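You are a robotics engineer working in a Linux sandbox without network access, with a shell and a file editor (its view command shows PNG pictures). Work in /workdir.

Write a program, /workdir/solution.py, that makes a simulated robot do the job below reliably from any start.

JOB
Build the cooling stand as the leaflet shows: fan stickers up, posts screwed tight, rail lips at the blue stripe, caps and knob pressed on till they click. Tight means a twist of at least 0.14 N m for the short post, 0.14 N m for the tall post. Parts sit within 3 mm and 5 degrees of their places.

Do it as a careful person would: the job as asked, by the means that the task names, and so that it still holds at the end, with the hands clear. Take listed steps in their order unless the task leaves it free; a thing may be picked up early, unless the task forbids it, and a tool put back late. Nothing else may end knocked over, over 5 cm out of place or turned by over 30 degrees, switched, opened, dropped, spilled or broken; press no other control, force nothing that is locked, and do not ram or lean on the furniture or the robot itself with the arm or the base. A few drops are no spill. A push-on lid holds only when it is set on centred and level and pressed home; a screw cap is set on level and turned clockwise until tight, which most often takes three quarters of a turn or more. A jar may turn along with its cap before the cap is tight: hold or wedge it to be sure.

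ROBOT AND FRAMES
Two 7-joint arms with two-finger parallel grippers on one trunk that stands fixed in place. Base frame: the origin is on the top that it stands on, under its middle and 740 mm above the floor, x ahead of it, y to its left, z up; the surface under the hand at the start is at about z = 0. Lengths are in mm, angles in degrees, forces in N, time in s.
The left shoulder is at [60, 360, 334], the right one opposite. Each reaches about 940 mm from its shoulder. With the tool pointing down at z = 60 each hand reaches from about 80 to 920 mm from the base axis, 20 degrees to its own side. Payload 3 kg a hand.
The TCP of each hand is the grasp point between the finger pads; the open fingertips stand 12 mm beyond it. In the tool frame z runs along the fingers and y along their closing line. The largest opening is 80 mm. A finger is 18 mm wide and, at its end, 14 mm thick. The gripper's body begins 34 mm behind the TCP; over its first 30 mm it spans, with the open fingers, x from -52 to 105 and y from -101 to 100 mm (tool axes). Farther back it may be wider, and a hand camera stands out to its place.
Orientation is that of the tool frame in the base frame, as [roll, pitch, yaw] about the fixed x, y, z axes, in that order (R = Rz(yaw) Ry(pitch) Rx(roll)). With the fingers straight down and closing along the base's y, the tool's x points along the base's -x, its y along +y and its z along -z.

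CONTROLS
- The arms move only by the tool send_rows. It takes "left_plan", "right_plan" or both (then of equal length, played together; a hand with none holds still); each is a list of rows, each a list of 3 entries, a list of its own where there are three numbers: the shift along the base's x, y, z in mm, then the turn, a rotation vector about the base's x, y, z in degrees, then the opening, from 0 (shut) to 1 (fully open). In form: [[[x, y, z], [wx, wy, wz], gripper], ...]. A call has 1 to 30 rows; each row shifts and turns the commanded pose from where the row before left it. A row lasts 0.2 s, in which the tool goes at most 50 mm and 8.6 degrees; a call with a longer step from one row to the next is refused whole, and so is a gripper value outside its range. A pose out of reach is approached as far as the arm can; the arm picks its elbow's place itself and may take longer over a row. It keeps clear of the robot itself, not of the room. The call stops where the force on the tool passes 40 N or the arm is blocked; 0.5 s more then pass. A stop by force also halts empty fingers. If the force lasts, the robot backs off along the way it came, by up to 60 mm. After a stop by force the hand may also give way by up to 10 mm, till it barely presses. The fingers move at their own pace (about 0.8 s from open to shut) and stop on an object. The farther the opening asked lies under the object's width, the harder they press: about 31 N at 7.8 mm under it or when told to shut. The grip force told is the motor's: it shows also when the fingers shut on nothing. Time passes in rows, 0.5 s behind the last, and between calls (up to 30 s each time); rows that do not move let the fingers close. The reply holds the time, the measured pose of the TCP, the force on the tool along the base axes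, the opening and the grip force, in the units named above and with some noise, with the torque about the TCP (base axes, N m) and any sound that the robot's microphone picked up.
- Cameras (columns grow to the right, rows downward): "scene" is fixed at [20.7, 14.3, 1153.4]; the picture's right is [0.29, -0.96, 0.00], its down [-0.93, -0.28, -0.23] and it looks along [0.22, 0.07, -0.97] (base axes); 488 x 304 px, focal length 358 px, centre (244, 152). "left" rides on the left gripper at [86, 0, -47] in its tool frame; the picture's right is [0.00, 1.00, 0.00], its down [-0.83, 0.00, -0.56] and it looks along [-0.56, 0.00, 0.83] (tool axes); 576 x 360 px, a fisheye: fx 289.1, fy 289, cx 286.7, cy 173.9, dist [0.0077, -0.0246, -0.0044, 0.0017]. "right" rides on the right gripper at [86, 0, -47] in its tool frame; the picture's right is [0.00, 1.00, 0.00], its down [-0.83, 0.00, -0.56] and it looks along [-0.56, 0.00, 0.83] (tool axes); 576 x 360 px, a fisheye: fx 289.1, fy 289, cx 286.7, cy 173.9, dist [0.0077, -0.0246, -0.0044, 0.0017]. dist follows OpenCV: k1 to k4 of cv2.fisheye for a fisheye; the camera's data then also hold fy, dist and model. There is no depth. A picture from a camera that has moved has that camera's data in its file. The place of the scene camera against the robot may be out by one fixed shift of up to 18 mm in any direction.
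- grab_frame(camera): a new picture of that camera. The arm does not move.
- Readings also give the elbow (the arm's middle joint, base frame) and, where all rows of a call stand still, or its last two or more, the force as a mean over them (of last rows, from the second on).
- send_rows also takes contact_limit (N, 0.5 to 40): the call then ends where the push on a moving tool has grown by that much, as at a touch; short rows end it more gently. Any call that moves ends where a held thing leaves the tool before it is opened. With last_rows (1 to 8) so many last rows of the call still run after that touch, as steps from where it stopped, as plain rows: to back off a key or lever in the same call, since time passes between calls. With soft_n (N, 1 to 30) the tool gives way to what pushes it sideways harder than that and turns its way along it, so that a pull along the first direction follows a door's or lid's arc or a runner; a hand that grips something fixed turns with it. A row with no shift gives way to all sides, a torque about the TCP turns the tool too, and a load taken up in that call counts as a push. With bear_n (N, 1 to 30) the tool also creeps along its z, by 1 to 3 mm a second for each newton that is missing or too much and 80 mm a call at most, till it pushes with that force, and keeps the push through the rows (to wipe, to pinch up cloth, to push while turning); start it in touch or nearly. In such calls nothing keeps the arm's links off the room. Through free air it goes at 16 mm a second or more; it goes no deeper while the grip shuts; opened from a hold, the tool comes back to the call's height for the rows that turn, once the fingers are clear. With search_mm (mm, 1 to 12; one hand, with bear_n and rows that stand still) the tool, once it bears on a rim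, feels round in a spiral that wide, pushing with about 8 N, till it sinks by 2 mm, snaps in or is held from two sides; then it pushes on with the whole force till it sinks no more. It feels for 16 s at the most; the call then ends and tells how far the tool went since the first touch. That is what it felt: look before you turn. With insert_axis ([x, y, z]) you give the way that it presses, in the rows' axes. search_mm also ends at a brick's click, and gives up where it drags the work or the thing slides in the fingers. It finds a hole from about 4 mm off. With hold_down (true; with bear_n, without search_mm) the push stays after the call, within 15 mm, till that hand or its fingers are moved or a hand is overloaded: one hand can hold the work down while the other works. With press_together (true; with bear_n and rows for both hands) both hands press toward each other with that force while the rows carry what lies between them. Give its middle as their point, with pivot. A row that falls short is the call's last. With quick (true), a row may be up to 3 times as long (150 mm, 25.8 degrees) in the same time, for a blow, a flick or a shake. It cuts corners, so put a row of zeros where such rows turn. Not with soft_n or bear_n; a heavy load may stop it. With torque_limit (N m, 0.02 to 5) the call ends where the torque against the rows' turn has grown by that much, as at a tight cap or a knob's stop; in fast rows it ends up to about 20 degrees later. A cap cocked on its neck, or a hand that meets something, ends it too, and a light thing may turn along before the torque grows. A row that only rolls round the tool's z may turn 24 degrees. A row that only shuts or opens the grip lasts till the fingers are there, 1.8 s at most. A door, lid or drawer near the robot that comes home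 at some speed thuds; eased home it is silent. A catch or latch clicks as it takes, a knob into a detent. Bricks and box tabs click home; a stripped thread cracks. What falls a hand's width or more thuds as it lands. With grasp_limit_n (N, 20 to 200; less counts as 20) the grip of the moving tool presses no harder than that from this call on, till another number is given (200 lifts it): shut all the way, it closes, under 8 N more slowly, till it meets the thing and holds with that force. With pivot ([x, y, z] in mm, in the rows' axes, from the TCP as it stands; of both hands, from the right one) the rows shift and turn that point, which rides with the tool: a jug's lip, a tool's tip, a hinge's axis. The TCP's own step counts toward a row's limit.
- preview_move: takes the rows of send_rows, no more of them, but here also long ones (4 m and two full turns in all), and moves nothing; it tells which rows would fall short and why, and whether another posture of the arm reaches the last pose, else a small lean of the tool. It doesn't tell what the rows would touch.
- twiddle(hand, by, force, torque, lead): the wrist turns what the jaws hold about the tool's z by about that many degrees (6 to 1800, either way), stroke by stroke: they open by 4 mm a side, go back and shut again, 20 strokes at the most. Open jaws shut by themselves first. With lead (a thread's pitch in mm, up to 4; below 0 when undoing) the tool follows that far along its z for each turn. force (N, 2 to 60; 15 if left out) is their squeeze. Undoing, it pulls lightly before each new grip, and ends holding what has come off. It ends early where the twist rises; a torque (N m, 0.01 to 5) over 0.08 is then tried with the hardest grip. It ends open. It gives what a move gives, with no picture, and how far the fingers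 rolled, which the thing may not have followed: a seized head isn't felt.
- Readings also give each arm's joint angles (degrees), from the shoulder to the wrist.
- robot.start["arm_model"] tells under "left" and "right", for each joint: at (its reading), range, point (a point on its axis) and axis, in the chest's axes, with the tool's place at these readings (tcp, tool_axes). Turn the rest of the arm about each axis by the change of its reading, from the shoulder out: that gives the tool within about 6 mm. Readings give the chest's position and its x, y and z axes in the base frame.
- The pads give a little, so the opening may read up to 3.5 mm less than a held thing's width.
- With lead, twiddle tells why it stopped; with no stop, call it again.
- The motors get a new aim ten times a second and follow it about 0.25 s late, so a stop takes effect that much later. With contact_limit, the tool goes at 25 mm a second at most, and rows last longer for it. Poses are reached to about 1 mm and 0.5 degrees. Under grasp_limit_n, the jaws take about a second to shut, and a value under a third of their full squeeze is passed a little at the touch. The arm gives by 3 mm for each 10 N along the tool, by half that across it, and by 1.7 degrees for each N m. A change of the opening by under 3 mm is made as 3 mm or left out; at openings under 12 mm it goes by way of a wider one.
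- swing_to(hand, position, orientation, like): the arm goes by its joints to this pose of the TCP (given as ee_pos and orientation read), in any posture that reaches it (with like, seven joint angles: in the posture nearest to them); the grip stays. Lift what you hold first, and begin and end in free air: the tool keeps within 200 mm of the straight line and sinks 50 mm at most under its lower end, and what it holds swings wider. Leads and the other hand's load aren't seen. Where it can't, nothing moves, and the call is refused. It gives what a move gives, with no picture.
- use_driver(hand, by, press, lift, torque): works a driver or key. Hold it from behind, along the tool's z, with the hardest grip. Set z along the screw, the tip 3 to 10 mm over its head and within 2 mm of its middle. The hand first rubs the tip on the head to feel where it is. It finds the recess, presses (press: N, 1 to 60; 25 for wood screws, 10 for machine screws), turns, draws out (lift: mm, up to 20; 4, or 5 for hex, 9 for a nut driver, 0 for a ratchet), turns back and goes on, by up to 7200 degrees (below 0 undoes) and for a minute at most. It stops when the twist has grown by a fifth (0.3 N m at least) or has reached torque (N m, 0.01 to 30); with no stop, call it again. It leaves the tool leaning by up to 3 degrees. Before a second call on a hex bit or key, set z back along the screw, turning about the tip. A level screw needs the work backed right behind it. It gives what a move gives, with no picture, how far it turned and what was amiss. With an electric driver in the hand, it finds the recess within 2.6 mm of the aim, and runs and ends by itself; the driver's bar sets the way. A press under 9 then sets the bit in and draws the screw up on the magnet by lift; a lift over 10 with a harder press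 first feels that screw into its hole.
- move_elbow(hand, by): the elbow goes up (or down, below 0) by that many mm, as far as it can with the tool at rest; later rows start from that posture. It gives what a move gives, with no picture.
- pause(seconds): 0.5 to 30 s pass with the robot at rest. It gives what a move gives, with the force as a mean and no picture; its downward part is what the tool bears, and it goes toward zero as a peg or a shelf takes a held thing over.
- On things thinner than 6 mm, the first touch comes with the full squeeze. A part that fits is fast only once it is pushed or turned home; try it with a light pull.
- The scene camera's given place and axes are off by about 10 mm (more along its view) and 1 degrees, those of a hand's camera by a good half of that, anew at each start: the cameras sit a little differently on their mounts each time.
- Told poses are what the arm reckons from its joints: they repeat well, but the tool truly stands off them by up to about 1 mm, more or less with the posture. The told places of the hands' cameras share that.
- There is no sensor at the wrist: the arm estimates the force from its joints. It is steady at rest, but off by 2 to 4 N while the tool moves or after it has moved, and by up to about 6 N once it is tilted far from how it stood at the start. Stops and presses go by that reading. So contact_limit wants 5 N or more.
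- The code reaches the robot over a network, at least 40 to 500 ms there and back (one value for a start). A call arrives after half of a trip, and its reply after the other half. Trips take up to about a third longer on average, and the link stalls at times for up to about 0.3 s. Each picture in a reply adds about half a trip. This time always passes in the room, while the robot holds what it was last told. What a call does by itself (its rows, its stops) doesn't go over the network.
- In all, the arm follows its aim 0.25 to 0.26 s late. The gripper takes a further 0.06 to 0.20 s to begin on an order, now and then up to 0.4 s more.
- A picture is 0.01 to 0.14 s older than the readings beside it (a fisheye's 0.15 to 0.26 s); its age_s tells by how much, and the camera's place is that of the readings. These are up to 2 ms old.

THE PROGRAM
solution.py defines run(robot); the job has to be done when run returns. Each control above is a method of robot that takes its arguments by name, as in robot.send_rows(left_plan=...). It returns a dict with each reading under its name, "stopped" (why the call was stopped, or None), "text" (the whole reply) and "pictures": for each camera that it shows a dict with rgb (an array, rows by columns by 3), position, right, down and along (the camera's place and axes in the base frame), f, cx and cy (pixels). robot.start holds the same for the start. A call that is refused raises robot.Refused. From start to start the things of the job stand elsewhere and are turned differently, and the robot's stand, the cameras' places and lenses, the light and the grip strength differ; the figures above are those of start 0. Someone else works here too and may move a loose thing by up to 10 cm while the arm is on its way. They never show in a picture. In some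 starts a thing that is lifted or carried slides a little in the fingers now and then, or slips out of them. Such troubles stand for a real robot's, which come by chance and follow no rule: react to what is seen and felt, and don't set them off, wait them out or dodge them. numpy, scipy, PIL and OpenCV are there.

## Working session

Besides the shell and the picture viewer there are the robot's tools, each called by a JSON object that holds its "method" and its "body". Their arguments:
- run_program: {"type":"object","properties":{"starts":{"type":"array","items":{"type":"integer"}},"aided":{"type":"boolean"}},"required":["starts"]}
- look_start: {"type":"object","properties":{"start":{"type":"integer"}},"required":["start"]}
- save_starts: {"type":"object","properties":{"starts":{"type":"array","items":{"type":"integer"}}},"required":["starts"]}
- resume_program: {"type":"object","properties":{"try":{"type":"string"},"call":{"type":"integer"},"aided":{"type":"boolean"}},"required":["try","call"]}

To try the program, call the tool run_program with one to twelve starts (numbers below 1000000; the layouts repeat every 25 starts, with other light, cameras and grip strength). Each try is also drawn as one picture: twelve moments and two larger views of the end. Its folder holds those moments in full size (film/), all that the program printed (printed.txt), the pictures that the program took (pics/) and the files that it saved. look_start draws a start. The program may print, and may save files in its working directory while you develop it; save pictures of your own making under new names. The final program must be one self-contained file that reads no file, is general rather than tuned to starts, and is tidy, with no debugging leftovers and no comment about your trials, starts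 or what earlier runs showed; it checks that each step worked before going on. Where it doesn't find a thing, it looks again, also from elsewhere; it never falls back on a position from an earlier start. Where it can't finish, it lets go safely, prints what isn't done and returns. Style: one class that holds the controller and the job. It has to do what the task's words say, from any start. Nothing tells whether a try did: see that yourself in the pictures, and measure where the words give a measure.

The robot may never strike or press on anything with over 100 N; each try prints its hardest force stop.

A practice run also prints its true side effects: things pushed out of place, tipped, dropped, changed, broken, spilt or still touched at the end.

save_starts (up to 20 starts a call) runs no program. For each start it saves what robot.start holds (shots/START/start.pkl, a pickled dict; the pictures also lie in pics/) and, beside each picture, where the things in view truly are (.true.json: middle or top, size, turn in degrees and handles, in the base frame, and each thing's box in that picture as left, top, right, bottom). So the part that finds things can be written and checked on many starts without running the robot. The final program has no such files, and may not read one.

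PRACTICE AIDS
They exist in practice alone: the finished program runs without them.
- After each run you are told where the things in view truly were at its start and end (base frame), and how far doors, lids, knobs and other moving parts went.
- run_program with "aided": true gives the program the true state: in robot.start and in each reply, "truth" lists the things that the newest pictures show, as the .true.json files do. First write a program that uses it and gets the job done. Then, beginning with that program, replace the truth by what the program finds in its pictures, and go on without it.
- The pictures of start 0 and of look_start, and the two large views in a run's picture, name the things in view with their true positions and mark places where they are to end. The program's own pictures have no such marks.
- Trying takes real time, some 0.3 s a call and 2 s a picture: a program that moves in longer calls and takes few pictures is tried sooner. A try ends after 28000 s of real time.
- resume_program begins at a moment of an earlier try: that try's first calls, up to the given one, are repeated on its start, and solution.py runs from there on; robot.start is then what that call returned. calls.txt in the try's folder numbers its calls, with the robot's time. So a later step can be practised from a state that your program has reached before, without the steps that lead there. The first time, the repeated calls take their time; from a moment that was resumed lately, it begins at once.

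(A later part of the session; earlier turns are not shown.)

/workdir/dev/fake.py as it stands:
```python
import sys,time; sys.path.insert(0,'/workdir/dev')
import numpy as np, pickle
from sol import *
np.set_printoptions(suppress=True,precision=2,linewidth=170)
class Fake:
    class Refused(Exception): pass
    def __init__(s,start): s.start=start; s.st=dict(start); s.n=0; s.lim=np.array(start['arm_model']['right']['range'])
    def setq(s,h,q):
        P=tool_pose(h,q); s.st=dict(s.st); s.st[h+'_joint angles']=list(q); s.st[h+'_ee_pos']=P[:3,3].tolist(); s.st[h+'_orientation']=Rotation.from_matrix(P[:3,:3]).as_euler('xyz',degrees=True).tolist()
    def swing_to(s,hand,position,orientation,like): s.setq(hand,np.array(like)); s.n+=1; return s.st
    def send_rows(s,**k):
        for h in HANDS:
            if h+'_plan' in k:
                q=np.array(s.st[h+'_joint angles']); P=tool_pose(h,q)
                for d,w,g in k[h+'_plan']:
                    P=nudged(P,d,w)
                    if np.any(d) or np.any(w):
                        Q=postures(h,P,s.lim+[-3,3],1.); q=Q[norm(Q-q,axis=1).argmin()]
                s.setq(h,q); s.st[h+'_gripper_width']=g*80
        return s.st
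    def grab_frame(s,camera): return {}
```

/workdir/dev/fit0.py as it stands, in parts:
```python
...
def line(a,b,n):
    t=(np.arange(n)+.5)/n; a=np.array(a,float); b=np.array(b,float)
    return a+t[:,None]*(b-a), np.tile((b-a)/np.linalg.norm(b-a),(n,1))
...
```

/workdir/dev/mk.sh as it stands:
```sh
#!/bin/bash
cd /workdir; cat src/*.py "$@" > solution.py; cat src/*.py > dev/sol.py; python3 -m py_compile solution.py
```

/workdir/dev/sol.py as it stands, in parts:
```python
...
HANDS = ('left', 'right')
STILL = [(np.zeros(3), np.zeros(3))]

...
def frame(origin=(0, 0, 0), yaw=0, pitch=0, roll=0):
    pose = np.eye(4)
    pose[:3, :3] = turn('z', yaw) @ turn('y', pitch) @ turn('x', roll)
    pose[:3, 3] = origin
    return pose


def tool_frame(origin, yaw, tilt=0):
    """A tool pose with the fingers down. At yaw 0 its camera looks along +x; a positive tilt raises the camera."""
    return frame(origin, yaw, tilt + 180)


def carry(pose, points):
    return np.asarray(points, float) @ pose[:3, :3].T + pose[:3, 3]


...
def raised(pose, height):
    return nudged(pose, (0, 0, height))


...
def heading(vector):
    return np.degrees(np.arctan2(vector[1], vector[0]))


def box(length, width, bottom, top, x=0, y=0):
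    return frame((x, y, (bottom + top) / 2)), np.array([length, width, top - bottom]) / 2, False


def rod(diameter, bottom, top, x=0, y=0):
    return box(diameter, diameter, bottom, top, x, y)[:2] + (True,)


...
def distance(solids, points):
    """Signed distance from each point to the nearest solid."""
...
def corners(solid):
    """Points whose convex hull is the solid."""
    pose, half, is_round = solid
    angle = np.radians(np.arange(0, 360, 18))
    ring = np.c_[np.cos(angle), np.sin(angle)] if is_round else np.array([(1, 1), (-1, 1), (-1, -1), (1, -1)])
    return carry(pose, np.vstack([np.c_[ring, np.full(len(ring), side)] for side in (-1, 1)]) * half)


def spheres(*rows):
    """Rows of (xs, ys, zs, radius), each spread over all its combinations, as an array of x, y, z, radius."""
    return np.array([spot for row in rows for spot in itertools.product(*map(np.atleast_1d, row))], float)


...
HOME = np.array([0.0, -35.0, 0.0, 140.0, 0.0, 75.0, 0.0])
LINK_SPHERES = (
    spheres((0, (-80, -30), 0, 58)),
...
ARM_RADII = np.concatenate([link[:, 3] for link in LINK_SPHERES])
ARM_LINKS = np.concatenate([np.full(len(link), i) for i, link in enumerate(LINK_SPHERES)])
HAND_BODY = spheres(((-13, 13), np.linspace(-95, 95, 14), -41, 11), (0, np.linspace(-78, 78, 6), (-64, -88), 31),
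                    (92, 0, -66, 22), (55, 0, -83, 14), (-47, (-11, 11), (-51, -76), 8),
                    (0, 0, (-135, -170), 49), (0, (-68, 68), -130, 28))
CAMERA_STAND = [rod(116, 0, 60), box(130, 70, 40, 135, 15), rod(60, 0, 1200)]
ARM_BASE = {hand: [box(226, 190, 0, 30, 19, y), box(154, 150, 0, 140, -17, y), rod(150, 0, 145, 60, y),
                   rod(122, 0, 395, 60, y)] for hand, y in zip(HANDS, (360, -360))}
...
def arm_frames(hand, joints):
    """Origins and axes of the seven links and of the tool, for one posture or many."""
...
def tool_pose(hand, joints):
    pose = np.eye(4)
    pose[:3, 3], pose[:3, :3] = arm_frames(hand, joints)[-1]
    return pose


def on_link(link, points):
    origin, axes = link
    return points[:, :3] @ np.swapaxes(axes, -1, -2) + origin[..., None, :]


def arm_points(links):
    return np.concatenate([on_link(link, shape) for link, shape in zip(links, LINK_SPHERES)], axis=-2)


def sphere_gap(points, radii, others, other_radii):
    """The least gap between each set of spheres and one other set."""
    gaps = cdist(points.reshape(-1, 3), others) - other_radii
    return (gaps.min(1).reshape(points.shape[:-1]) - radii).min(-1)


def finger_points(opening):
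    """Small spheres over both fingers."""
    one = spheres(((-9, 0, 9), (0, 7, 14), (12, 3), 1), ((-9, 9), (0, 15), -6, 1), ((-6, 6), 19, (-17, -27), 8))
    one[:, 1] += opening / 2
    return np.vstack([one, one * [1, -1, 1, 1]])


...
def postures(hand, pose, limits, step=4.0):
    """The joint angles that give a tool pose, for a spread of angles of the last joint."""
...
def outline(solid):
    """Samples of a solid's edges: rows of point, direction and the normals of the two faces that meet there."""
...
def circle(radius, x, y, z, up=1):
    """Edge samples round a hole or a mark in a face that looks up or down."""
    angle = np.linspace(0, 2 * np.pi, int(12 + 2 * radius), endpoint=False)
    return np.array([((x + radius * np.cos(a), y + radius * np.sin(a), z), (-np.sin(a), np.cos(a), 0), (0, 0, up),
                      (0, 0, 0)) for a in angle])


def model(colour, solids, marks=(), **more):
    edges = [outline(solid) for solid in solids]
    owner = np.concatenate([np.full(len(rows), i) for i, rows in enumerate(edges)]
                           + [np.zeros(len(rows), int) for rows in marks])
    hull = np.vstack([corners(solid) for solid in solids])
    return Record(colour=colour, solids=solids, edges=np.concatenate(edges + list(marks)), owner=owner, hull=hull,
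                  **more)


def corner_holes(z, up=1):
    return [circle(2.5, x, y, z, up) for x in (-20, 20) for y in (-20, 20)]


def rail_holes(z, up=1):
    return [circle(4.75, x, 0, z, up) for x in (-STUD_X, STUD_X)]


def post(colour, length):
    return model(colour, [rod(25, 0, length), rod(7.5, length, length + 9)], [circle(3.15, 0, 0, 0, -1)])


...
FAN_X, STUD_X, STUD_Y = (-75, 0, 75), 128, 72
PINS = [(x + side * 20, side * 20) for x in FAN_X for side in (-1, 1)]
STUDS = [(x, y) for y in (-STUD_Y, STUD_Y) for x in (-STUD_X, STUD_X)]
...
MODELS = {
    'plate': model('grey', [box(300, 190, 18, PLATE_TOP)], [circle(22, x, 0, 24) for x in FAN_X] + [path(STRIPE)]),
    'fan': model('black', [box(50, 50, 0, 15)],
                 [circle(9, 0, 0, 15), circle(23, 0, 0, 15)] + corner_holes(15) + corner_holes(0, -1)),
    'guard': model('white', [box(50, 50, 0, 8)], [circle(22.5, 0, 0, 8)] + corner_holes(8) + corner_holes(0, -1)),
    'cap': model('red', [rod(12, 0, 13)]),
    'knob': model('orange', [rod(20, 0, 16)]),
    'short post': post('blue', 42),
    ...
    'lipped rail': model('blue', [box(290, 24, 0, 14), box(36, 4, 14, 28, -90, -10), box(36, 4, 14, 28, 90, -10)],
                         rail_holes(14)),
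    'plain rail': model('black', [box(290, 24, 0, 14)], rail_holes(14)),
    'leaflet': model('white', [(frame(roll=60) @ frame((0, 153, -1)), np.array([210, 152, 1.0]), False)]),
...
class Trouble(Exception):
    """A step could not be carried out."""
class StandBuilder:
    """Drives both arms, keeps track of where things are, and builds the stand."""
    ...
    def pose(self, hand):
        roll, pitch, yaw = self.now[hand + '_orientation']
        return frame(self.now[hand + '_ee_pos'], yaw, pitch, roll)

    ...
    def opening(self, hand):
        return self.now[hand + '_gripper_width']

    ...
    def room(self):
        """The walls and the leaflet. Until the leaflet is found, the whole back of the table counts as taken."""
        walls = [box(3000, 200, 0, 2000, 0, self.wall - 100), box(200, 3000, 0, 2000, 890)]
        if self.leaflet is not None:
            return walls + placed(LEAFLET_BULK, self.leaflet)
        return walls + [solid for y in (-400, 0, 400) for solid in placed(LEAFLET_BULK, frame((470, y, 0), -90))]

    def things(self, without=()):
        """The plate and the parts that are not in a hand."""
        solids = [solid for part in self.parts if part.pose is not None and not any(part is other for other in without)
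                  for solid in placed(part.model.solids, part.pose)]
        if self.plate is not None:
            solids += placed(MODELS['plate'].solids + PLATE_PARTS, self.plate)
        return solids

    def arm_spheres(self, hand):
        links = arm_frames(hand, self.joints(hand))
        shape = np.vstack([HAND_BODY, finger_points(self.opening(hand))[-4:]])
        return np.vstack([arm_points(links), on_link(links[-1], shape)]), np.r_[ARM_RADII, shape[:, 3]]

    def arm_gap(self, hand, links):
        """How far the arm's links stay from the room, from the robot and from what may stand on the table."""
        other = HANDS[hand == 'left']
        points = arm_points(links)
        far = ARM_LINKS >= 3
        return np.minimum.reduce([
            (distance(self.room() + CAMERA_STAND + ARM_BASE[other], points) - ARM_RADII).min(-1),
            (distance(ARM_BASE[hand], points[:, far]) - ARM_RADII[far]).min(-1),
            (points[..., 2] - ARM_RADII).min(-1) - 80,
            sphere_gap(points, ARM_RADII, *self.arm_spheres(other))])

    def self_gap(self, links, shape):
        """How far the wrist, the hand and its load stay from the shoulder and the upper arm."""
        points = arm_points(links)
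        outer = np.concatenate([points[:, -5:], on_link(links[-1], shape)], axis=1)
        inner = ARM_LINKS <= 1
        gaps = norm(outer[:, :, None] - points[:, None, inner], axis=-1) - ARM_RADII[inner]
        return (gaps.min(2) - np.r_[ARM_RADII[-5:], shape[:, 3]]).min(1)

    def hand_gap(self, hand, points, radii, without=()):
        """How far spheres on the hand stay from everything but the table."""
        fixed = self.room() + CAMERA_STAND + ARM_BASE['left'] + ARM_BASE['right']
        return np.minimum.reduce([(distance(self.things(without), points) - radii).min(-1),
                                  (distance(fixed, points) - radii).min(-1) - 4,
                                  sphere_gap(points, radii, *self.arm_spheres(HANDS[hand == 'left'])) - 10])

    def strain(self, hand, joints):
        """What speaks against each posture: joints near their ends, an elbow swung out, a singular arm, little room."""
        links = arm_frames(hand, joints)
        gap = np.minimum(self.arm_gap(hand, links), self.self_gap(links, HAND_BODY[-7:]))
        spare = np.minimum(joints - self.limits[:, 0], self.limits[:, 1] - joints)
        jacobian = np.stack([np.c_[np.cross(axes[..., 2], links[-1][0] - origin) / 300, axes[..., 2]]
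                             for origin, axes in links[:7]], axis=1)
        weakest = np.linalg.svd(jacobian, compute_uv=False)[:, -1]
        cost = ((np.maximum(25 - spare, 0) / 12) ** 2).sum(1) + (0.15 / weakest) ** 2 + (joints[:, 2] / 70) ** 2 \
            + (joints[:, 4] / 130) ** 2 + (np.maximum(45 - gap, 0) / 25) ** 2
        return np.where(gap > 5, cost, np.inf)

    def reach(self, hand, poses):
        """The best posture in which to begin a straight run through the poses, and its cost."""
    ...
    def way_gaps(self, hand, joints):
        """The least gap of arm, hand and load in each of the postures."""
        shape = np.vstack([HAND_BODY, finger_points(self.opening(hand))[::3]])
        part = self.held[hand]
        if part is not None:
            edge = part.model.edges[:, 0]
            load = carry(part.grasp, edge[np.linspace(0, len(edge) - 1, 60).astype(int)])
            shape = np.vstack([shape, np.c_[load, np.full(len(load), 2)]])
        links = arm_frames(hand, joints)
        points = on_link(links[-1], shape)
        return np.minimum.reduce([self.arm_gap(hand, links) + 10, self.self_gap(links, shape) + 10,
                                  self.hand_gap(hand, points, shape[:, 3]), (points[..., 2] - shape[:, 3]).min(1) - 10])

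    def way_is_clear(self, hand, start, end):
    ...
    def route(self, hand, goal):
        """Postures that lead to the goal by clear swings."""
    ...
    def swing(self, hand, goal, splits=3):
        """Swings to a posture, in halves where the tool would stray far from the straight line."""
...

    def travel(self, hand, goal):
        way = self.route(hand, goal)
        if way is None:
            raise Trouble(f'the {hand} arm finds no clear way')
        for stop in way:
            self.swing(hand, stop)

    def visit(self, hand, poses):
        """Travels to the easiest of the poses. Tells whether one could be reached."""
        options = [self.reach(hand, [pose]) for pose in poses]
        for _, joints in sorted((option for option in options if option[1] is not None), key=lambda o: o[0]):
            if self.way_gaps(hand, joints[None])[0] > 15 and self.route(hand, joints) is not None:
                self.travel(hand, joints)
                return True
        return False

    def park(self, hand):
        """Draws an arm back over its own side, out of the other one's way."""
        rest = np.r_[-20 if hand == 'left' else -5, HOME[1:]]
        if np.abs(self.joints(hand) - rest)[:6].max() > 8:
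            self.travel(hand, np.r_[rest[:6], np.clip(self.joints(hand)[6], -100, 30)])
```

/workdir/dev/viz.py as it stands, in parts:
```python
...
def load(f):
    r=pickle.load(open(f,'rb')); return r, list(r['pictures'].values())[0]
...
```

```bash
cd /workdir && python3 - <<'E'
import re
p='src/b_parts.py'; s=open(p).read()
s=s.replace('''def model(colour, solids, marks=(), **more):
    edges = [outline(solid) for solid in solids]
    owner = np.concatenate([np.full(len(rows), i) for i, rows in enumerate(edges)]
                           + [np.zeros(len(rows), int) for rows in marks])
    hull = np.vstack([corners(solid) for solid in solids])
    return Record(colour=colour, solids=solids, edges=np.concatenate(edges + list(marks)), owner=owner, hull=hull,
                  **more)
''','''def model(colour, solids, marks=(), alike=360, hold=(0, 0, 14)):
    """A kind of part. It looks alike after a turn by `alike` degrees; `hold` is the TCP's place in a grip from above."""
    edges = [outline(solid) for solid in solids]
    owner = np.concatenate([np.full(len(rows), i) for i, rows in enumerate(edges)]
                           + [np.zeros(len(rows), int) for rows in marks])
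    return Record(colour=colour, solids=solids, edges=np.concatenate(edges + list(marks)), owner=owner,
                  hull=np.vstack([corners(solid) for solid in solids]), size=2 * solids[0][1], round=solids[0][2],
                  turns=np.arange(0, 360, alike), hold=hold)
''')
s=s.replace('''[circle(3.15, 0, 0, 0, -1)])''','''[circle(3.15, 0, 0, 0, -1)], 15,
                 (0, 0, length - 5))''')
s=s.replace("corner_holes(15) + corner_holes(0, -1)),","corner_holes(15) + corner_holes(0, -1), 90),")
s=s.replace("corner_holes(8) + corner_holes(0, -1)),","corner_holes(8) + corner_holes(0, -1), 90),")
s=s.replace("[rod(12, 0, 13)]),","[rod(12, 0, 13)], alike=15),").replace("[rod(20, 0, 16)]),","[rod(20, 0, 16)], alike=15),")
s=s.replace("""                         rail_holes(14)),
    'plain rail': model('black', [box(290, 24, 0, 14)], rail_holes(14)),""","""                         rail_holes(14), 360, (-63, 0, 14)),
    'plain rail': model('black', [box(290, 24, 0, 14)], rail_holes(14), 180, (-63, 0, 14)),""")
s=s.rstrip('\n')+'''
SEATS = ([('fan', frame((x, 0, 24))) for x in FAN_X] + [('guard', frame((x, 0, 39))) for x in FAN_X]
         + [('cap', frame((x, y, 47))) for x, y in PINS] + [('knob', frame((STUD_X, 0, 25.5)))]
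         + [('short post' if y < 0 else 'tall post', frame((x, y, 24))) for x, y in STUDS]
         + [('lipped rail', frame((0, -STUD_Y, 66))), ('plain rail', frame((0, STUD_Y, 90)))])


'''
open(p,'w').write(s)
p='src/d_motion.py'; s=open(p).read()
s=s.replace('''    def arm_spheres(self, hand):
        links = arm_frames(hand, self.joints(hand))
        shape = np.vstack([HAND_BODY, finger_points(self.opening(hand))[-4:]])
        return np.vstack([arm_points(links), on_link(links[-1], shape)]), np.r_[ARM_RADII, shape[:, 3]]

    def arm_gap(self, hand, links):
        """How far the arm's links stay from the room, from the robot and from what may stand on the table."""
        other = HANDS[hand == 'left']
        points = arm_points(links)
        far = ARM_LINKS >= 3
        return np.minimum.reduce([
            (distance(self.room() + CAMERA_STAND + ARM_BASE[other], points) - ARM_RADII).min(-1),
            (distance(ARM_BASE[hand], points[:, far]) - ARM_RADII[far]).min(-1),
            (points[..., 2] - ARM_RADII).min(-1) - 80,
            sphere_gap(points, ARM_RADII, *self.arm_spheres(other))])
''','''    def arm_gap(self, hand, links, other_joints):
        """How far the arm's links stay from the room, from the robot and from the things on the table."""
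        points = arm_points(links)
        far = ARM_LINKS >= 3
        heights = points[..., 2] - ARM_RADII
        gaps = [(distance(self.room() + CAMERA_STAND + ARM_BASE[OTHER[hand]], points) - ARM_RADII).min(-1),
                (distance(ARM_BASE[hand], points[:, far]) - ARM_RADII[far]).min(-1), heights.min(-1) - 30,
                sphere_gap(points, ARM_RADII, *arm_spheres(OTHER[hand], other_joints))]
        if heights.min() < 140:
            gaps.append((distance(self.things(), points[:, far]) - ARM_RADII[far]).min(-1))
        return np.minimum.reduce(gaps)
''')
s=s.replace('''    def hand_gap(self, hand, points, radii, without=()):
        """How far spheres on the hand stay from everything but the table."""
        fixed = self.room() + CAMERA_STAND + ARM_BASE['left'] + ARM_BASE['right']
        return np.minimum.reduce([(distance(self.things(without), points) - radii).min(-1),
                                  (distance(fixed, points) - radii).min(-1) - 4,
                                  sphere_gap(points, radii, *self.arm_spheres(HANDS[hand == 'left'])) - 10])
''','''    def hand_gap(self, hand, points, radii, other_joints, without=()):
        """How far spheres on the hand stay from everything but the table."""
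        fixed = self.room() + CAMERA_STAND + ARM_BASE['left'] + ARM_BASE['right']
        return np.minimum.reduce([(distance(self.things(without), points) - radii).min(-1),
                                  (distance(fixed, points) - radii).min(-1) - 4,
                                  sphere_gap(points, radii, *arm_spheres(OTHER[hand], other_joints)) - 10])
''')
s=s.replace("np.minimum(self.arm_gap(hand, links), self.self_gap","np.minimum(self.arm_gap(hand, links, PARKED[OTHER[hand]]), self.self_gap")
s=s.replace('''        points = on_link(links[-1], shape)
        return np.minimum.reduce([self.arm_gap(hand, links) + 10, self.self_gap(links, shape) + 10,
                                  self.hand_gap(hand, points, shape[:, 3]), (points[..., 2] - shape[:, 3]).min(1) - 10])
''','''        points, other = on_link(links[-1], shape), self.joints(OTHER[hand])
        return np.minimum.reduce([self.arm_gap(hand, links, other) + 10, self.self_gap(links, shape) + 10,
                                  self.hand_gap(hand, points, shape[:, 3], other),
                                  (points[..., 2] - shape[:, 3]).min(1) - 10])
''')
s=s.replace('''    def travel(self, hand, goal):
        way = self.route(hand, goal)
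        if way is None:
            raise Trouble(f'the {hand} arm finds no clear way')
        for stop in way:
            self.swing(hand, stop)
''','''    def follow(self, hand, goal):
        way = self.route(hand, goal)
        if way is None:
            raise Trouble(f'the {hand} arm finds no clear way')
        for stop in way:
            self.swing(hand, stop)

    def park(self, hand):
        """Draws an arm back over its own side, out of the other one's way."""
        if np.abs(self.joints(hand) - PARKED[hand]).max() > 8:
            self.follow(hand, PARKED[hand])

    def travel(self, hand, goal):
        self.park(OTHER[hand])
        self.follow(hand, goal)
''')
s=s.replace('''        options = [self.reach(hand, [pose]) for pose in poses]
''','''        self.park(OTHER[hand])
        options = [self.reach(hand, [pose]) for pose in poses]
''')
s=s[:s.rindex('    def park(self, hand):')]
open(p,'w').write(s)
p='src/a_geometry.py'; s=open(p).read()
s=s.replace("STILL = [","OTHER = {'left': 'right', 'right': 'left'}\nSTILL = [")
s=s.replace("LINK_SPHERES = (","PARKED = {'left': np.array([-35.0, -45, 0, 130, 0, 85, 0]), 'right': np.array([-5.0, -50, 0, 130, 0, 90, 0])}\nLINK_SPHERES = (")
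s=s.replace('''def sphere_gap(''','''def arm_spheres(hand, joints):
    """Middles and radii of spheres that cover an arm and its open hand."""
    links, shape = arm_frames(hand, joints), np.vstack([HAND_BODY, spheres((0, (-40, 40), -10, 28))])
    return np.vstack([arm_points(links), on_link(links[-1], shape)]), np.r_[ARM_RADII, shape[:, 3]]


def sphere_gap(''')
open(p,'w').write(s)
E
cat > src/f_planning.py <<'E'
    # ------------------------------------------------------------------------------------------ choosing grips

    def stance(self, hand, tool, part, lift):
        """The cost of coming straight down to a tool pose with the fingers round the part, and the posture above it."""
        key = (hand, lift, np.round(tool, 1).__add__(0).tobytes())
        if key not in self.stances:
            shape = np.vstack([HAND_BODY, finger_points(part.model.size[1] + 2 * FINGER_ROOM)])
            points = np.array([carry(raised(tool, height), shape[:, :3]) for height in (0, 15, 35, lift)])
            gap = self.hand_gap(hand, points, shape[:, 3], PARKED[OTHER[hand]], [part]).min()
            self.stances[key] = np.inf, None
            if gap > 0.5 and (points[0, :, 2] - shape[:, 3]).min() > 0:
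                cost, joints = self.reach(hand, [raised(tool, lift), tool])
                self.stances[key] = cost + (max(8 - gap, 0) / 3) ** 2, joints
        return self.stances[key]

    def best_move(self, part, grips, ends, lift, hands=HANDS):
        """The easiest way to take the part by one of the grips (tool poses in its frame) to one of the end poses."""
        best = Record(cost=np.inf)
        for hand, grip in itertools.product(hands, grips):
            cost, joints = self.stance(hand, part.pose @ grip, part, HOVER)
            if cost < best.cost:
                more, end = min(((self.stance(hand, end @ grip, part, lift)[0], end) for end in ends),
                                key=lambda option: option[0])
                if cost + more < best.cost:
                    best = Record(cost=cost + more, hand=hand, grip=grip, joints=joints, end=end)
        return best
E
dev/mk.sh
cat > dev/plan.py <<'E'
from fake import *
NAMES={'small fan':'fan','fan guard':'guard','pin cap':'cap','speed knob':'knob'}
L=pickle.load(open('/workdir/dev/layouts.pkl','rb'))
def builder(n):
    b=StandBuilder(Fake(pickle.load(open(f'/workdir/shots/{n}/start.pkl','rb')))); b.stances={}; b.wall=-600
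    for t in L[n]:
        k=NAMES.get(t['name'],t['name'])
        if k=='leaflet': b.leaflet=frame(t['centre'][:2]+[0],t['yaw'])@frame((0,-96,0))
        elif k=='cooler plate': b.plate=frame(t['centre'][:2]+[0],t['yaw'])
        elif k in MODELS:
            P=frame(t['centre'][:2]+[t['foot_top_z'][0]+.3],t['yaw'])
            if t['tilt']==90: P=frame(t['centre'][:2]+[12.8],t['yaw'],90)@frame((0,0,-t['size'][2]/2))
            b.parts.append(Record(kind=k,model=MODELS[k],pose=P,grasp=None))
    if b.leaflet is None: b.leaflet=frame((510,60,0),-90)
    return b
E
cat > dev/t7.py <<'E'
from plan import *
import sol
sol.FINGER_ROOM=5; sol.HOVER=70
for n in range(25):
    b=builder(n); loose=b.parts; b.parts=[]; t=time.time(); line=[]
    for k,S in SEATS:
        m=MODELS[k]; part=Record(model=m,pose=b.plate@S); 
        G=[frame(yaw=a)@tool_frame(m.hold,0) for a in (m.turns if m.round else (0,180))]
        c=[min(b.stance(h,b.plate@S@g,part,50)[0] for g in G) for h in HANDS]
        line.append(''.join('-' if x==np.inf else str(min(9,int(x/2))) for x in c)); b.parts.append(part)
    b.parts=loose; l2=[]
    for part in loose:
        m=part.model
        if part.pose[2,2]<.9: continue
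        G=[frame(yaw=a)@tool_frame(m.hold,0) for a in (m.turns if len(m.turns)>1 else (0,180))]
        c=[min(b.stance(h,part.pose@g,part,70)[0] for g in G) for h in HANDS]
        if min(c)>6 : l2.append((part.kind,part.pose[:2,3],np.round(c)))
    print(n,' '.join(line),round(time.time()-t,1),l2)
E
python3 dev/t7.py
```

```text
0 52 52 63 30 30 41 52 52 62 52 73 63 63 20 -- 00 -- 40 10 3.6 [('fan', array([241., 335.]), array([inf, inf])), ('fan', array([281., 421.]), array([ 8., inf]))]
1 22 32 43 00 10 21 22 22 32 33 43 43 42 00 30 00 -- 10 00 4.7 [('fan', array([158., 265.]), array([inf, inf])), ('fan', array([278., 383.]), array([10., inf])), ('fan', array([116., 515.]), array([inf, inf])), ('cap', array([ 70., -91.]), array([inf, inf])), ('cap', array([ 145., -267.]), array([inf, inf]))]
2 53 52 52 41 30 30 74 53 63 52 52 42 31 -- 30 21 00 40 10 4.1 [('fan', array([224., 466.]), array([16., inf])), ('fan', array([136., 542.]), array([15., inf])), ('guard', array([357., 553.]), array([ 7., inf])), ('fan', array([ 46., 560.]), array([14., inf]))]
3 32 32 23 10 10 01 42 32 32 22 23 23 13 30 03 00 00 00 00 4.2 [('fan', array([270., 449.]), array([ 8., inf])), ('cap', array([ 188., -384.]), array([inf, inf]))]
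4 62 52 42 40 30 20 83 62 62 52 52 32 21 -- 10 50 00 50 10 4.7 [('fan', array([268., 359.]), array([12., inf])), ('fan', array([144., 513.]), array([inf, inf])), ('cap', array([117.,  16.]), array([inf, inf]))]
5 32 32 43 10 10 21 32 22 32 32 42 33 32 00 30 00 11 10 00 4.0 [('fan', array([218., 383.]), array([inf, inf]))]
6 42 32 23 20 10 01 52 32 32 32 23 23 12 30 03 10 00 10 00 4.7 [('fan', array([177., 258.]), array([inf, inf])), ('fan', array([184., 339.]), array([inf, inf]))]
7 52 42 32 30 30 10 62 52 52 42 42 32 11 -1 00 10 00 20 10 3.9 [('fan', array([181., 388.]), array([inf, inf])), ('fan', array([217., 510.]), array([10., inf])), ('fan', array([125., 527.]), array([inf, inf]))]
8 23 23 34 01 01 12 22 23 23 24 33 35 -- 00 -- 00 14 00 01 4.2 [('fan', array([175., 276.]), array([inf, inf])), ('fan', array([250., 360.]), array([17., inf])), ('guard', array([360., 384.]), array([ 6., inf])), ('cap', array([ 174., -398.]), array([inf, inf]))]
9 33 32 22 11 10 10 33 43 33 32 22 32 11 02 00 50 00 00 10 4.7 [('fan', array([286., 417.]), array([ 8., inf])), ('guard', array([360., 440.]), array([ 7., inf]))]
10 43 32 32 21 10 10 43 53 32 32 32 32 11 -- 00 40 00 00 10 4.4 [('fan', array([191., 346.]), array([inf, inf])), ('fan', array([268., 486.]), array([ 7., inf]))]
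11 23 24 25 01 02 03 23 23 24 24 25 25 14 00 08 00 01 02 01 4.3 [('fan', array([ 75., -76.]), array([inf, inf])), ('fan', array([168., 270.]), array([inf, inf])), ('lipped rail', array([466., 183.]), array([inf, inf])), ('cap', array([ 150., -301.]), array([inf, inf])), ('cap', array([ 289., -405.]), array([inf,  8.])), ('cap', array([ 212., -506.]), array([inf, inf])), ('cap', array([ 353., -645.]), array([inf, inf]))]
12 52 52 73 30 30 61 52 52 62 63 83 73 73 20 -- 00 -- 40 10 4.4 [('fan', array([215., 335.]), array([inf, inf])), ('fan', array([115., 508.]), array([inf, inf]))]
13 42 32 23 20 10 01 52 32 32 22 23 23 12 30 02 00 00 10 00 5.4 [('fan', array([254., 366.]), array([16., inf])), ('fan', array([241., 485.]), array([ 9., inf])), ('cap', array([  72., -232.]), array([inf, inf])), ('cap', array([ 245., -414.]), array([inf, 17.]))]
14 32 52 52 20 30 30 32 52 42 52 52 63 42 00 20 10 -2 10 30 5.2 [('fan', array([259., 408.]), array([12., inf])), ('guard', array([360., 370.]), array([inf, inf])), ('fan', array([156., 462.]), array([inf, inf])), ('fan', array([145., 605.]), array([ 6., inf])), ('cap', array([ 162., -222.]), array([inf, inf]))]
15 35 24 23 13 02 01 35 35 25 24 24 23 12 16 01 -- 00 02 00 4.1 [('fan', array([ 99., 232.]), array([inf, inf])), ('lipped rail', array([448., 164.]), array([inf, inf])), ('cap', array([ 193., -556.]), array([inf, inf]))]
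16 33 34 35 11 12 13 43 33 34 35 35 26 16 30 19 00 04 1- 01 4.6 [('fan', array([ 92., 205.]), array([inf, inf])), ('fan', array([240., 352.]), array([inf, inf])), ('lipped rail', array([573., 259.]), array([inf, inf])), ('cap', array([ 208., -343.]), array([inf, inf])), ('cap', array([ 252., -550.]), array([inf, inf]))]
17 34 33 22 12 11 00 34 33 33 33 23 32 11 03 00 -- 00 00 10 3.9 [('fan', array([137., 203.]), array([inf, inf])), ('fan', array([169., 293.]), array([inf, inf]))]
18 32 22 23 10 00 01 42 32 32 22 23 23 13 30 03 00 00 00 00 4.6 [('fan', array([280., 420.]), array([ 8., inf]))]
19 53 42 32 31 20 10 53 52 42 42 32 32 11 -- 00 7- 00 00 10 4.3 [('fan', array([282., 417.]), array([ 8., inf])), ('fan', array([167., 504.]), array([inf, inf]))]
20 33 23 22 11 01 00 34 33 23 23 23 22 11 03 00 11 00 00 00 4.8 [('fan', array([211., 294.]), array([inf, inf])), ('fan', array([188., 387.]), array([inf, inf])), ('cap', array([ 172., -363.]), array([inf, inf])), ('cap', array([ 200., -432.]), array([inf, inf]))]
21 34 23 22 12 01 00 35 33 23 33 23 22 11 03 00 -- 00 00 00 4.6 [('fan', array([153., 257.]), array([inf, inf])), ('guard', array([360., 340.]), array([inf, inf])), ('cap', array([ 255., -425.]), array([inf, 12.])), ('cap', array([  87., -493.]), array([inf, inf]))]
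22 52 32 32 30 10 10 52 42 42 32 32 22 12 40 00 10 00 10 00 5.1 [('fan', array([205., 312.]), array([inf, inf])), ('cap', array([ 180., -306.]), array([inf, inf]))]
23 42 52 53 20 30 41 42 42 52 52 63 63 63 10 -- 00 -- 40 00 4.5 [('fan', array([187., 312.]), array([inf, inf])), ('fan', array([129., 494.]), array([inf, inf])), ('cap', array([ 81., -27.]), array([inf, inf])), ('cap', array([ 153., -231.]), array([inf, inf]))]
24 52 42 32 30 20 10 62 52 52 42 42 32 12 -1 11 20 00 20 10 4.4 [('fan', array([185., 378.]), array([inf, inf])), ('fan', array([234., 466.]), array([13., inf])), ('plain rail', array([ 475., -212.]), array([inf, inf]))]
```

```bash
cd /workdir && cat > dev/t8.py <<'E'
from plan import *
import sol
sol.FINGER_ROOM=5; sol.HOVER=70
b=builder(0); print(b.limits.T); print([tool_pose(h,PARKED[h])[:3,3] for h in HANDS])
def why(b,h,T,part):
    shape = np.vstack([HAND_BODY, finger_points(part.model.size[1] + 10)])
    pts=carry(T,shape[:,:3]); g=b.hand_gap(h,pts[None],shape[:,3],PARKED[OTHER[h]],[part])[0]
    Q=postures(h,T,b.limits)
    if not len(Q): return print(h,'hand gap',round(g),'no IK')
    links=arm_frames(h,Q); a=b.arm_gap(h,links,PARKED[OTHER[h]]); s=b.self_gap(links,HAND_BODY[-7:]); c=b.strain(h,Q); i=np.argmin(c) if c.min()<np.inf else np.minimum(a,s).argmax()
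    print(h,'hand gap',round(g),len(Q),'cost',round(c[i],1),'arm',round(a[i]),'self',round(s[i]),Q[i].round(), b.reach(h,[raised(T,70),T])[0])
part=[p for p in b.parts if p.kind=='fan' and abs(p.pose[0,3]-241)<2][0]
for h in HANDS:
  for tilt in (0,-25,25):
    for a in (0,90,180,270): print(tilt,round(heading(part.pose[:3,0])+a)%360,end=' '); why(b,h,part.pose@tool_frame((0,0,16),a,tilt),part)
E
python3 dev/t8.py
```

```text
[[-164.  -99. -164.    6. -164.  -33. -209.]
 [ 164.   99.  164.  174.  164.  179.  119.]]
[array([332.65, 550.91, 542.86]), array([ 356.28, -385.92,  559.67])]
0 141 left hand gap 14 40 cost 4.2 arm 72 self 76 [ 31.  18.  -5. 164. 142.   3.  25.] inf
0 231 left hand gap 12 28 cost 4.2 arm 72 self 76 [ -15.   18.    5.  164. -142.    3.    3.] inf
0 321 left hand gap 13 38 cost 4.2 arm 72 self 76 [ -15.   18.    5.  164. -142.    3.   93.] inf
0 51 left hand gap 12 38 cost 4.2 arm 72 self 76 [ -15.   18.    5.  164. -142.    3. -177.] inf
-25 141 left hand gap -5 27 cost 4.9 arm 69 self 173 [  8.  35.  18. 147. 145. -29.  21.] inf
-25 231 left hand gap 0 39 cost 3.2 arm 85 self 155 [ -18.   33.   -4.  151. -142.  -23.   -9.] inf
-25 321 left hand gap -2 no IK
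-25 51 left hand gap -13 52 cost 4.8 arm 42 self 44 [  82.   27.  -51.  167. -145.    8. -129.] inf
25 141 left hand gap -2 no IK
25 231 left hand gap -13 44 cost 4.8 arm 42 self 44 [  82.   27.  -51.  167. -145.    8.   51.] inf
25 321 left hand gap 13 21 cost 4.9 arm 69 self 173 [   8.   35.   18.  147.  145.  -29. -159.] inf
25 51 left hand gap 19 38 cost 3.3 arm 85 self 155 [ -21.   33.   -1.  151. -146.  -22. -185.] inf
0 141 right hand gap 14 25 cost 0.9 arm 34 self 397 [ 44.  67.  44.  78. -51.  55. -42.] inf
0 231 right hand gap 12 25 cost 0.9 arm 34 self 397 [  44.   67.   44.   78.  -51.   55. -132.] inf
0 321 right hand gap 13 13 cost inf arm 0 self 410 [ 75.  55.  -0.  81.   0.  43. 114.] inf
0 51 right hand gap 12 25 cost 0.9 arm 34 self 397 [ 44.  67.  44.  78. -51.  55.  48.] inf
-25 141 right hand gap -5 35 cost 0.3 arm 45 self 400 [ 47.  59.  30.  89.  -1.  30. -78.] 0.9170320375403437
-25 231 right hand gap 0 no IK
-25 321 right hand gap -2 8 cost inf arm -73 self 425 [104.  72. -38.  64.  17.  66. 114.] inf
-25 51 right hand gap -13 38 cost 1.5 arm 19 self 372 [ 73.  51.  -0.  96. -45.  13.  64.] inf
25 141 right hand gap -2 19 cost inf arm -22 self 414 [-120.  -71. -143.   61.  -59.   79.  -38.] inf
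25 231 right hand gap -13 38 cost 1.5 arm 19 self 372 [  73.   51.   -0.   96.  -45.   13. -116.] inf
25 321 right hand gap 13 25 cost 0.5 arm 33 self 399 [54. 56. 22. 89. 12. 31. 94.] 2.9902356134470196
25 51 right hand gap 19 no IK
```

```bash
cd /workdir && cat >> dev/t8.py <<'E'
print()
for h in HANDS:
  for z in (16,30,45,60,86,120):
    print(z,end=' '); why(b,h,part.pose@tool_frame((0,0,z),0,0),part)
E
python3 dev/t8.py | tail -12
```

```text
16 left hand gap 14 40 cost 4.2 arm 72 self 76 [ 31.  18.  -5. 164. 142.   3.  25.] inf
30 left hand gap 16 32 cost 5.4 arm 72 self 82 [  -4.   15.   -3.  164. -147.   -2.  -79.] inf
45 left hand gap 24 28 cost 7.2 arm 72 self 83 [  7.  11.  13. 164. 152.  -5.   9.] inf
60 left hand gap 36 44 cost 8.3 arm 72 self 71 [-10.   9.  29. 165. 151.  -9.   9.] inf
86 left hand gap 47 44 cost 13.8 arm 72 self 6 [  75.    7.  -77.  165. -154.  -15.  -67.] inf
120 left hand gap 55 40 cost 10.6 arm 72 self 5 [ 79. -13. -59. 166. 150. -23.   9.] inf
16 right hand gap 14 25 cost 0.9 arm 34 self 397 [ 44.  67.  44.  78. -51.  55. -42.] inf
30 right hand gap 16 25 cost 1.5 arm 29 self 394 [ 37.  73.  57.  78. -64.  63. -38.] inf
45 right hand gap 24 25 cost 2.1 arm 19 self 393 [ 36.  72.  58.  79. -64.  64. -38.] inf
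60 right hand gap 36 25 cost 3.0 arm 11 self 392 [ 35.  71.  59.  79. -63.  65. -38.] inf
86 right hand gap 44 25 cost inf arm -2 self 391 [-146.  -69. -119.   80.  -63.   67.  -38.] inf
120 right hand gap 29 25 cost inf arm -9 self 390 [-147.  -68. -116.   81.  -62.   70.  -38.] inf
```

```bash
cd /workdir && cat > dev/t9.py <<'E'
from plan import *
b=builder(0); b.parts=[]; b.plate=None
for r in (130,150,180,210,240):
  for tilt in (0,15,30,45):
    print('r',r,'tilt',tilt)
    for az in (0,45,90):
      line=''
      for z in (16,40,70):
        T=tool_frame((60+r*np.cos(1.),360+r*np.sin(1.),z),57+180+az,tilt)
        Q=postures('left',T,b.limits)
        if not len(Q): line+=' '*58+'|'; continue
        links=arm_frames('left',Q); a=b.arm_gap('left',links,PARKED['right']); s=b.self_gap(links,HAND_BODY[-7:]); c=b.strain('left',Q); i=np.argmin(c) if c.min()<np.inf else np.minimum(a,s).argmax()
        line+=f'{len(Q):3d} c{c[i]:5.1f} a{a[i]:4.0f} s{s[i]:4.0f} '+''.join(f'{x:5.0f}' for x in Q[i])+'|'
      print(' az',f'{az:2d}',line)
E
python3 dev/t9.py
```

```text
r 130 tilt 0
 az  0   6 c  8.3 a  19 s  28   -27   17  -11  171  155    8   44|                                                          |                                                          |
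 az 45   6 c  8.3 a  19 s  28   -27   17  -11  171  155    8   89|                                                          |                                                          |
 az 90   3 c  8.3 a  19 s  28   -88   17   11  171 -155    8   46|                                                          |                                                          |
r 130 tilt 15
 az  0                                                           |                                                          |                                                          |
 az 45                                                           |                                                          |                                                          |
 az 90  20 c  6.0 a  27 s  20    19   28  -24  170  145    4 -182| 10 c  8.3 a  27 s   9    16   20  -26  171  148   -3 -190|  2 c  inf a  27 s -27    37   18  -78  171 -159  -10   86|
r 130 tilt 30
 az  0                                                           |                                                          |                                                          |
 az 45                                                           |                                                          |                                                          |
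 az 90  50 c  3.0 a  41 s  79    16   37  -12  162  143  -11 -170| 44 c  3.7 a  49 s  70    13   30  -11  165  141  -15 -170| 37 c  5.2 a  49 s  60    12   22  -13  167  145  -20 -178|
r 130 tilt 45
 az  0   4 c  inf a-109 s  46   133   59   14  171  153    8 -132|                                                          |                                                          |
 az 45  37 c  inf a -25 s  13    70   52  -47  170 -125   -2   73| 26 c  inf a -13 s  44    71   50  -15  167  151   -8 -171| 13 c  inf a -11 s  10    83   48  -52  170 -157  -12  109|
 az 90  21 c  5.0 a  60 s 109    45   61  -49  154 -139  -27  102| 14 c  5.1 a  34 s 128    11   42   -5  156  145  -28 -170|  3 c  7.7 a  72 s  98    20   36  -17  157  157  -30 -186|
r 150 tilt 0
 az  0  18 c  5.4 a  39 s  36   -22   17  -14  169  146    7   56| 12 c  8.3 a  39 s  44   -37   10   -1  170  147    0   52|  9 c 19.5 a  39 s  10   -98    4   51  170  159   -8   32|
 az 45  18 c  5.4 a  39 s  36   -93   17   14  169 -146    7  -11| 12 c  8.3 a  39 s  44   -77   10    1  170 -147    0   -7|  9 c 19.5 a  39 s  10   -17    4  -51  170 -159   -8   13|
 az 90   9 c  5.4 a  39 s  36   -93   17   14  169 -146    7   34|  6 c  8.3 a  39 s  44   -77   10    1  170 -147    0   38|  3 c 19.5 a  39 s  10   -17    4  -51  170 -159   -8   58|
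r 150 tilt 15
 az  0                                                           |                                                          |                                                          |
 az 45                                                           |                                                          |                                                          |
 az 90  26 c  4.4 a  46 s  36    13   28  -24  167  143    2 -186| 17 c  5.8 a  46 s  25    11   20  -24  169  141   -4 -186| 20 c  7.7 a  46 s  23     5   10  -21  171  141  -12 -190|
r 150 tilt 30
 az  0                                                           |                                                          |                                                          |
 az 45  12 c  inf a  -5 s  23  -137  -36  133  170 -158   11   81|                                                          |                                                          |
 az 90  57 c  2.6 a  57 s  90    13   37  -14  160  142  -12 -174| 49 c  3.4 a  65 s  79    12   31  -15  162  143  -16 -178| 42 c  4.7 a  65 s  70    10   23  -15  164  144  -21 -182|
r 150 tilt 45
 az  0   1 c  inf a -93 s  43   134   63   12  171  159   12 -140|                                                          |                                                          |
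 az 45  45 c  inf a -16 s  58    66   55  -44  165 -144   -2   93| 36 c  inf a  -7 s  38    71   52  -49  167 -149   -5   97| 16 c  inf a  -2 s   7    79   50  -59  171 -150   -9   93|
 az 90  20 c  4.9 a  66 s 116    43   63  -51  152 -138  -28   98| 13 c  5.0 a  37 s 134    10   42   -8  154  145  -29 -174|  2 c  9.1 a  73 s 102    22   38  -24  155  160  -30 -194|
r 180 tilt 0
 az  0  34 c  4.2 a  69 s  73   -33   18   -6  165  142    3   56| 28 c  6.7 a  69 s  79   -62   12   -9  165 -149   -4  -44| 41 c  8.9 a  69 s  39   -95    7   51  166  148  -11   44|
 az 45  29 c  4.2 a  69 s  73   -82   18    6  165 -142    3  -11| 25 c  6.7 a  69 s  79   -62   12   -9  165 -149   -4    1| 39 c  8.9 a  69 s  39   -19    7  -51  166 -148  -11    1|
 az 90  25 c  4.2 a  69 s  73   -82   18    6  165 -142    3   34| 18 c  6.7 a  69 s  79   -62   12   -9  165 -149   -4   46| 21 c  8.9 a  69 s  39   -19    7  -51  166 -148  -11   46|
r 180 tilt 15
 az  0                                                           |                                                          |                                                          |
 az 45  16 c  5.8 a  31 s  53   -56   12   -5  171 -147   17    9| 11 c 10.8 a  31 s  21    -3   10  -51  171 -152    8   21|  4 c  inf a  31 s -38    45   12  -94  171 -159   -1   33|
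 az 90  39 c  3.4 a  73 s  61     6   28  -23  163  138   -1 -186| 27 c  4.3 a  75 s  48     8   23  -58  164 -143   -7   62| 36 c  5.9 a  75 s  67   -13   11   -8  167  135  -15 -190|
r 180 tilt 30
 az  0                                                           |                                                          |                                                          |
 az 45  30 c  7.2 a  12 s  11    68   53  -33  170  147   16 -187|  8 c  inf a  16 s   3    44   30  -64  171 -154    8   61|                                                          |
 az 90  51 c  2.3 a  68 s 109     8   37  -16  157  139  -15 -178| 42 c  3.0 a  90 s 100     6   31  -16  158  141  -18 -182| 34 c  4.2 a  91 s  91     4   24  -16  160  142  -23 -186|
r 180 tilt 45
 az  0                                                           |                                                          |                                                          |
 az 45  60 c  inf a   2 s  61  -119  -57  136  162 -155   -0  101| 50 c  6.1 a   8 s  35    70   56  -25  167  145   -1 -175| 30 c  7.0 a  15 s   9    70   48  -30  170  144   -5 -179|
 az 90  30 c  4.1 a  25 s  48   -53   17   17  169  -76   48   10| 13 c  5.2 a  42 s 145     9   43  -14  150  147  -30 -182|                                                          |
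r 210 tilt 0
 az  0  50 c  3.5 a  97 s 112   -69   19   -3  159 -142   -2  -52| 50 c  4.7 a  99 s 109   -61   15   15  160  147   -7   44| 57 c  5.4 a  99 s  68   -21   11  -49  162 -143  -14  -48|
 az 45  38 c  3.5 a  97 s 112   -69   19   -3  159 -142   -2   -7| 39 c  4.7 a  99 s 109   -61   15   15  160  147   -7   89| 45 c  5.4 a  99 s  68   -21   11  -49  162 -143  -14   -3|
 az 90  40 c  3.5 a  97 s 112   -69   19   -3  159 -142   -2   38| 38 c  4.7 a  99 s 109   -54   15  -15  160 -147   -7   46| 37 c  5.4 a  99 s  68   -21   11  -49  162 -143  -14   42|
r 210 tilt 15
 az  0  28 c  8.8 a  36 s  14     2   19  -40  168  159   18   44| 20 c  inf a  36 s  -2     4   11  -46  169  161   12   36|  9 c  inf a  36 s -24  -126   -7   86  171  154    5   44|
 az 45  29 c  4.1 a  60 s  76   -62   13   -1  167 -141   15    1| 24 c  5.2 a  59 s  58   -68    6    2  170 -133   12  -11| 34 c  inf a  60 s  -5    29   13  -79  165 -160   -3   33|
 az 90  48 c  2.8 a  99 s  97    -7   27  -44  157 -142   -6   62| 33 c  3.2 a 104 s  73     5   26  -56  159 -143  -11   62| 43 c  4.2 a 104 s  47    22   27  -74  160 -141  -17   58|
r 210 tilt 30
 az  0                                                           |                                                          |                                                          |
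 az 45  35 c  5.0 a  39 s  43    19   26  -51  167 -146   15   41| 30 c  7.0 a  39 s  19    33   24  -67  169 -145   11   37| 12 c  inf a  39 s -14    52   29  -79  168 -159    1   57|
 az 90  49 c  2.3 a  69 s 133     2   37  -16  153  138  -17 -182| 39 c  2.9 a  93 s 124     1   32  -16  154  139  -21 -186| 27 c  4.3 a 118 s 119    -5   24  -12  157  137  -26 -186|
r 210 tilt 45
 az  0                                                           |                                                          |                                                          |
 az 45  74 c  4.0 a  24 s  63    52   53  -52  162 -142    4   73| 56 c  4.0 a  29 s  38    67   59  -32  165  145    1 -183| 40 c  6.0 a  29 s  13    68   52  -36  169  141   -2 -183|
 az 90  44 c  2.5 a  46 s  69   -52   18   14  166  -75   48    6| 26 c  3.4 a  40 s  68   -21   10  -13  169  -66   43   -2|  6 c  inf a  33 s  -9    44  -81 -102  170  -99  124    2|
r 240 tilt 0
 az  0  62 c  2.8 a 123 s 145   -55   22   10  154  143   -6   48| 74 c  3.3 a 129 s 134   -68   18   22  155  142  -11   48| 56 c  3.8 a 129 s  98   -22   15  -47  157 -141  -17  -48|
 az 45  59 c  2.8 a 123 s 145   -59   22  -10  154 -143   -6   -3| 58 c  3.3 a 129 s 134   -46   18  -22  155 -142  -11   -3| 48 c  3.8 a 129 s  98   -93   15   47  157  141  -17   93|
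 az 90  60 c  2.8 a 123 s 145   -59   22  -10  154 -143   -6   42| 58 c  3.3 a 129 s 134   -46   18  -22  155 -142  -11   42| 36 c  3.8 a 129 s  98   -22   15  -47  157 -141  -17   42|
r 240 tilt 15
 az  0  56 c  4.8 a  66 s  28    11   24  -45  165  148   19   60| 48 c  6.2 a  66 s  20     5   14  -45  165  152   11   48| 44 c 12.8 a  66 s   8     6    5  -52  165  159    2   32|
 az 45  50 c  3.2 a  89 s 105   -58   15   -5  163 -137   12   -3| 36 c  4.1 a  70 s  77   -75    8    8  167 -126   12  -19| 38 c  5.9 a  89 s  28    20   15  -52  162  151   -4  101|
 az 90  74 c  2.2 a 117 s 118    -7   30  -46  153 -139  -10   58| 37 c  2.7 a 134 s  99     4   29  -56  154 -140  -14   58| 30 c  3.7 a 134 s  78    16   29  -70  155 -140  -20   58|
r 240 tilt 30
 az  0                                                           |                                                          |                                                          |
 az 45  47 c  3.9 a  65 s  57     8   24  -48  164 -142   16   29| 40 c  4.8 a  65 s  39    26   25  -64  165 -145   10   33| 32 c  7.7 a  65 s   8    44   26  -83  166 -146    3   33|
 az 90  62 c  2.6 a  69 s 159    -5   37  -15  148  136  -20 -186| 47 c  3.4 a  93 s 155    -8   32  -12  150  134  -24 -186| 25 c  4.8 a 123 s 139   -11   26  -10  152  136  -29 -190|
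r 240 tilt 45
 az  0                                                           |                                                          |                                                          |
 az 45  79 c  2.9 a  48 s  74    45   52  -54  160 -142    6   65| 68 c  3.0 a  42 s  46    65   63  -36  163  140    5 -183| 50 c  4.6 a  49 s  23    65   56  -41  166  138    1 -187|
 az 90  62 c  1.7 a  68 s  95   -49   18   10  162  -74   48    2| 48 c  2.3 a  65 s  64   -62   13   23  165  -71   51   -2| 25 c  3.0 a  54 s  57   -52    3   15  168  -63   49  -10|
```

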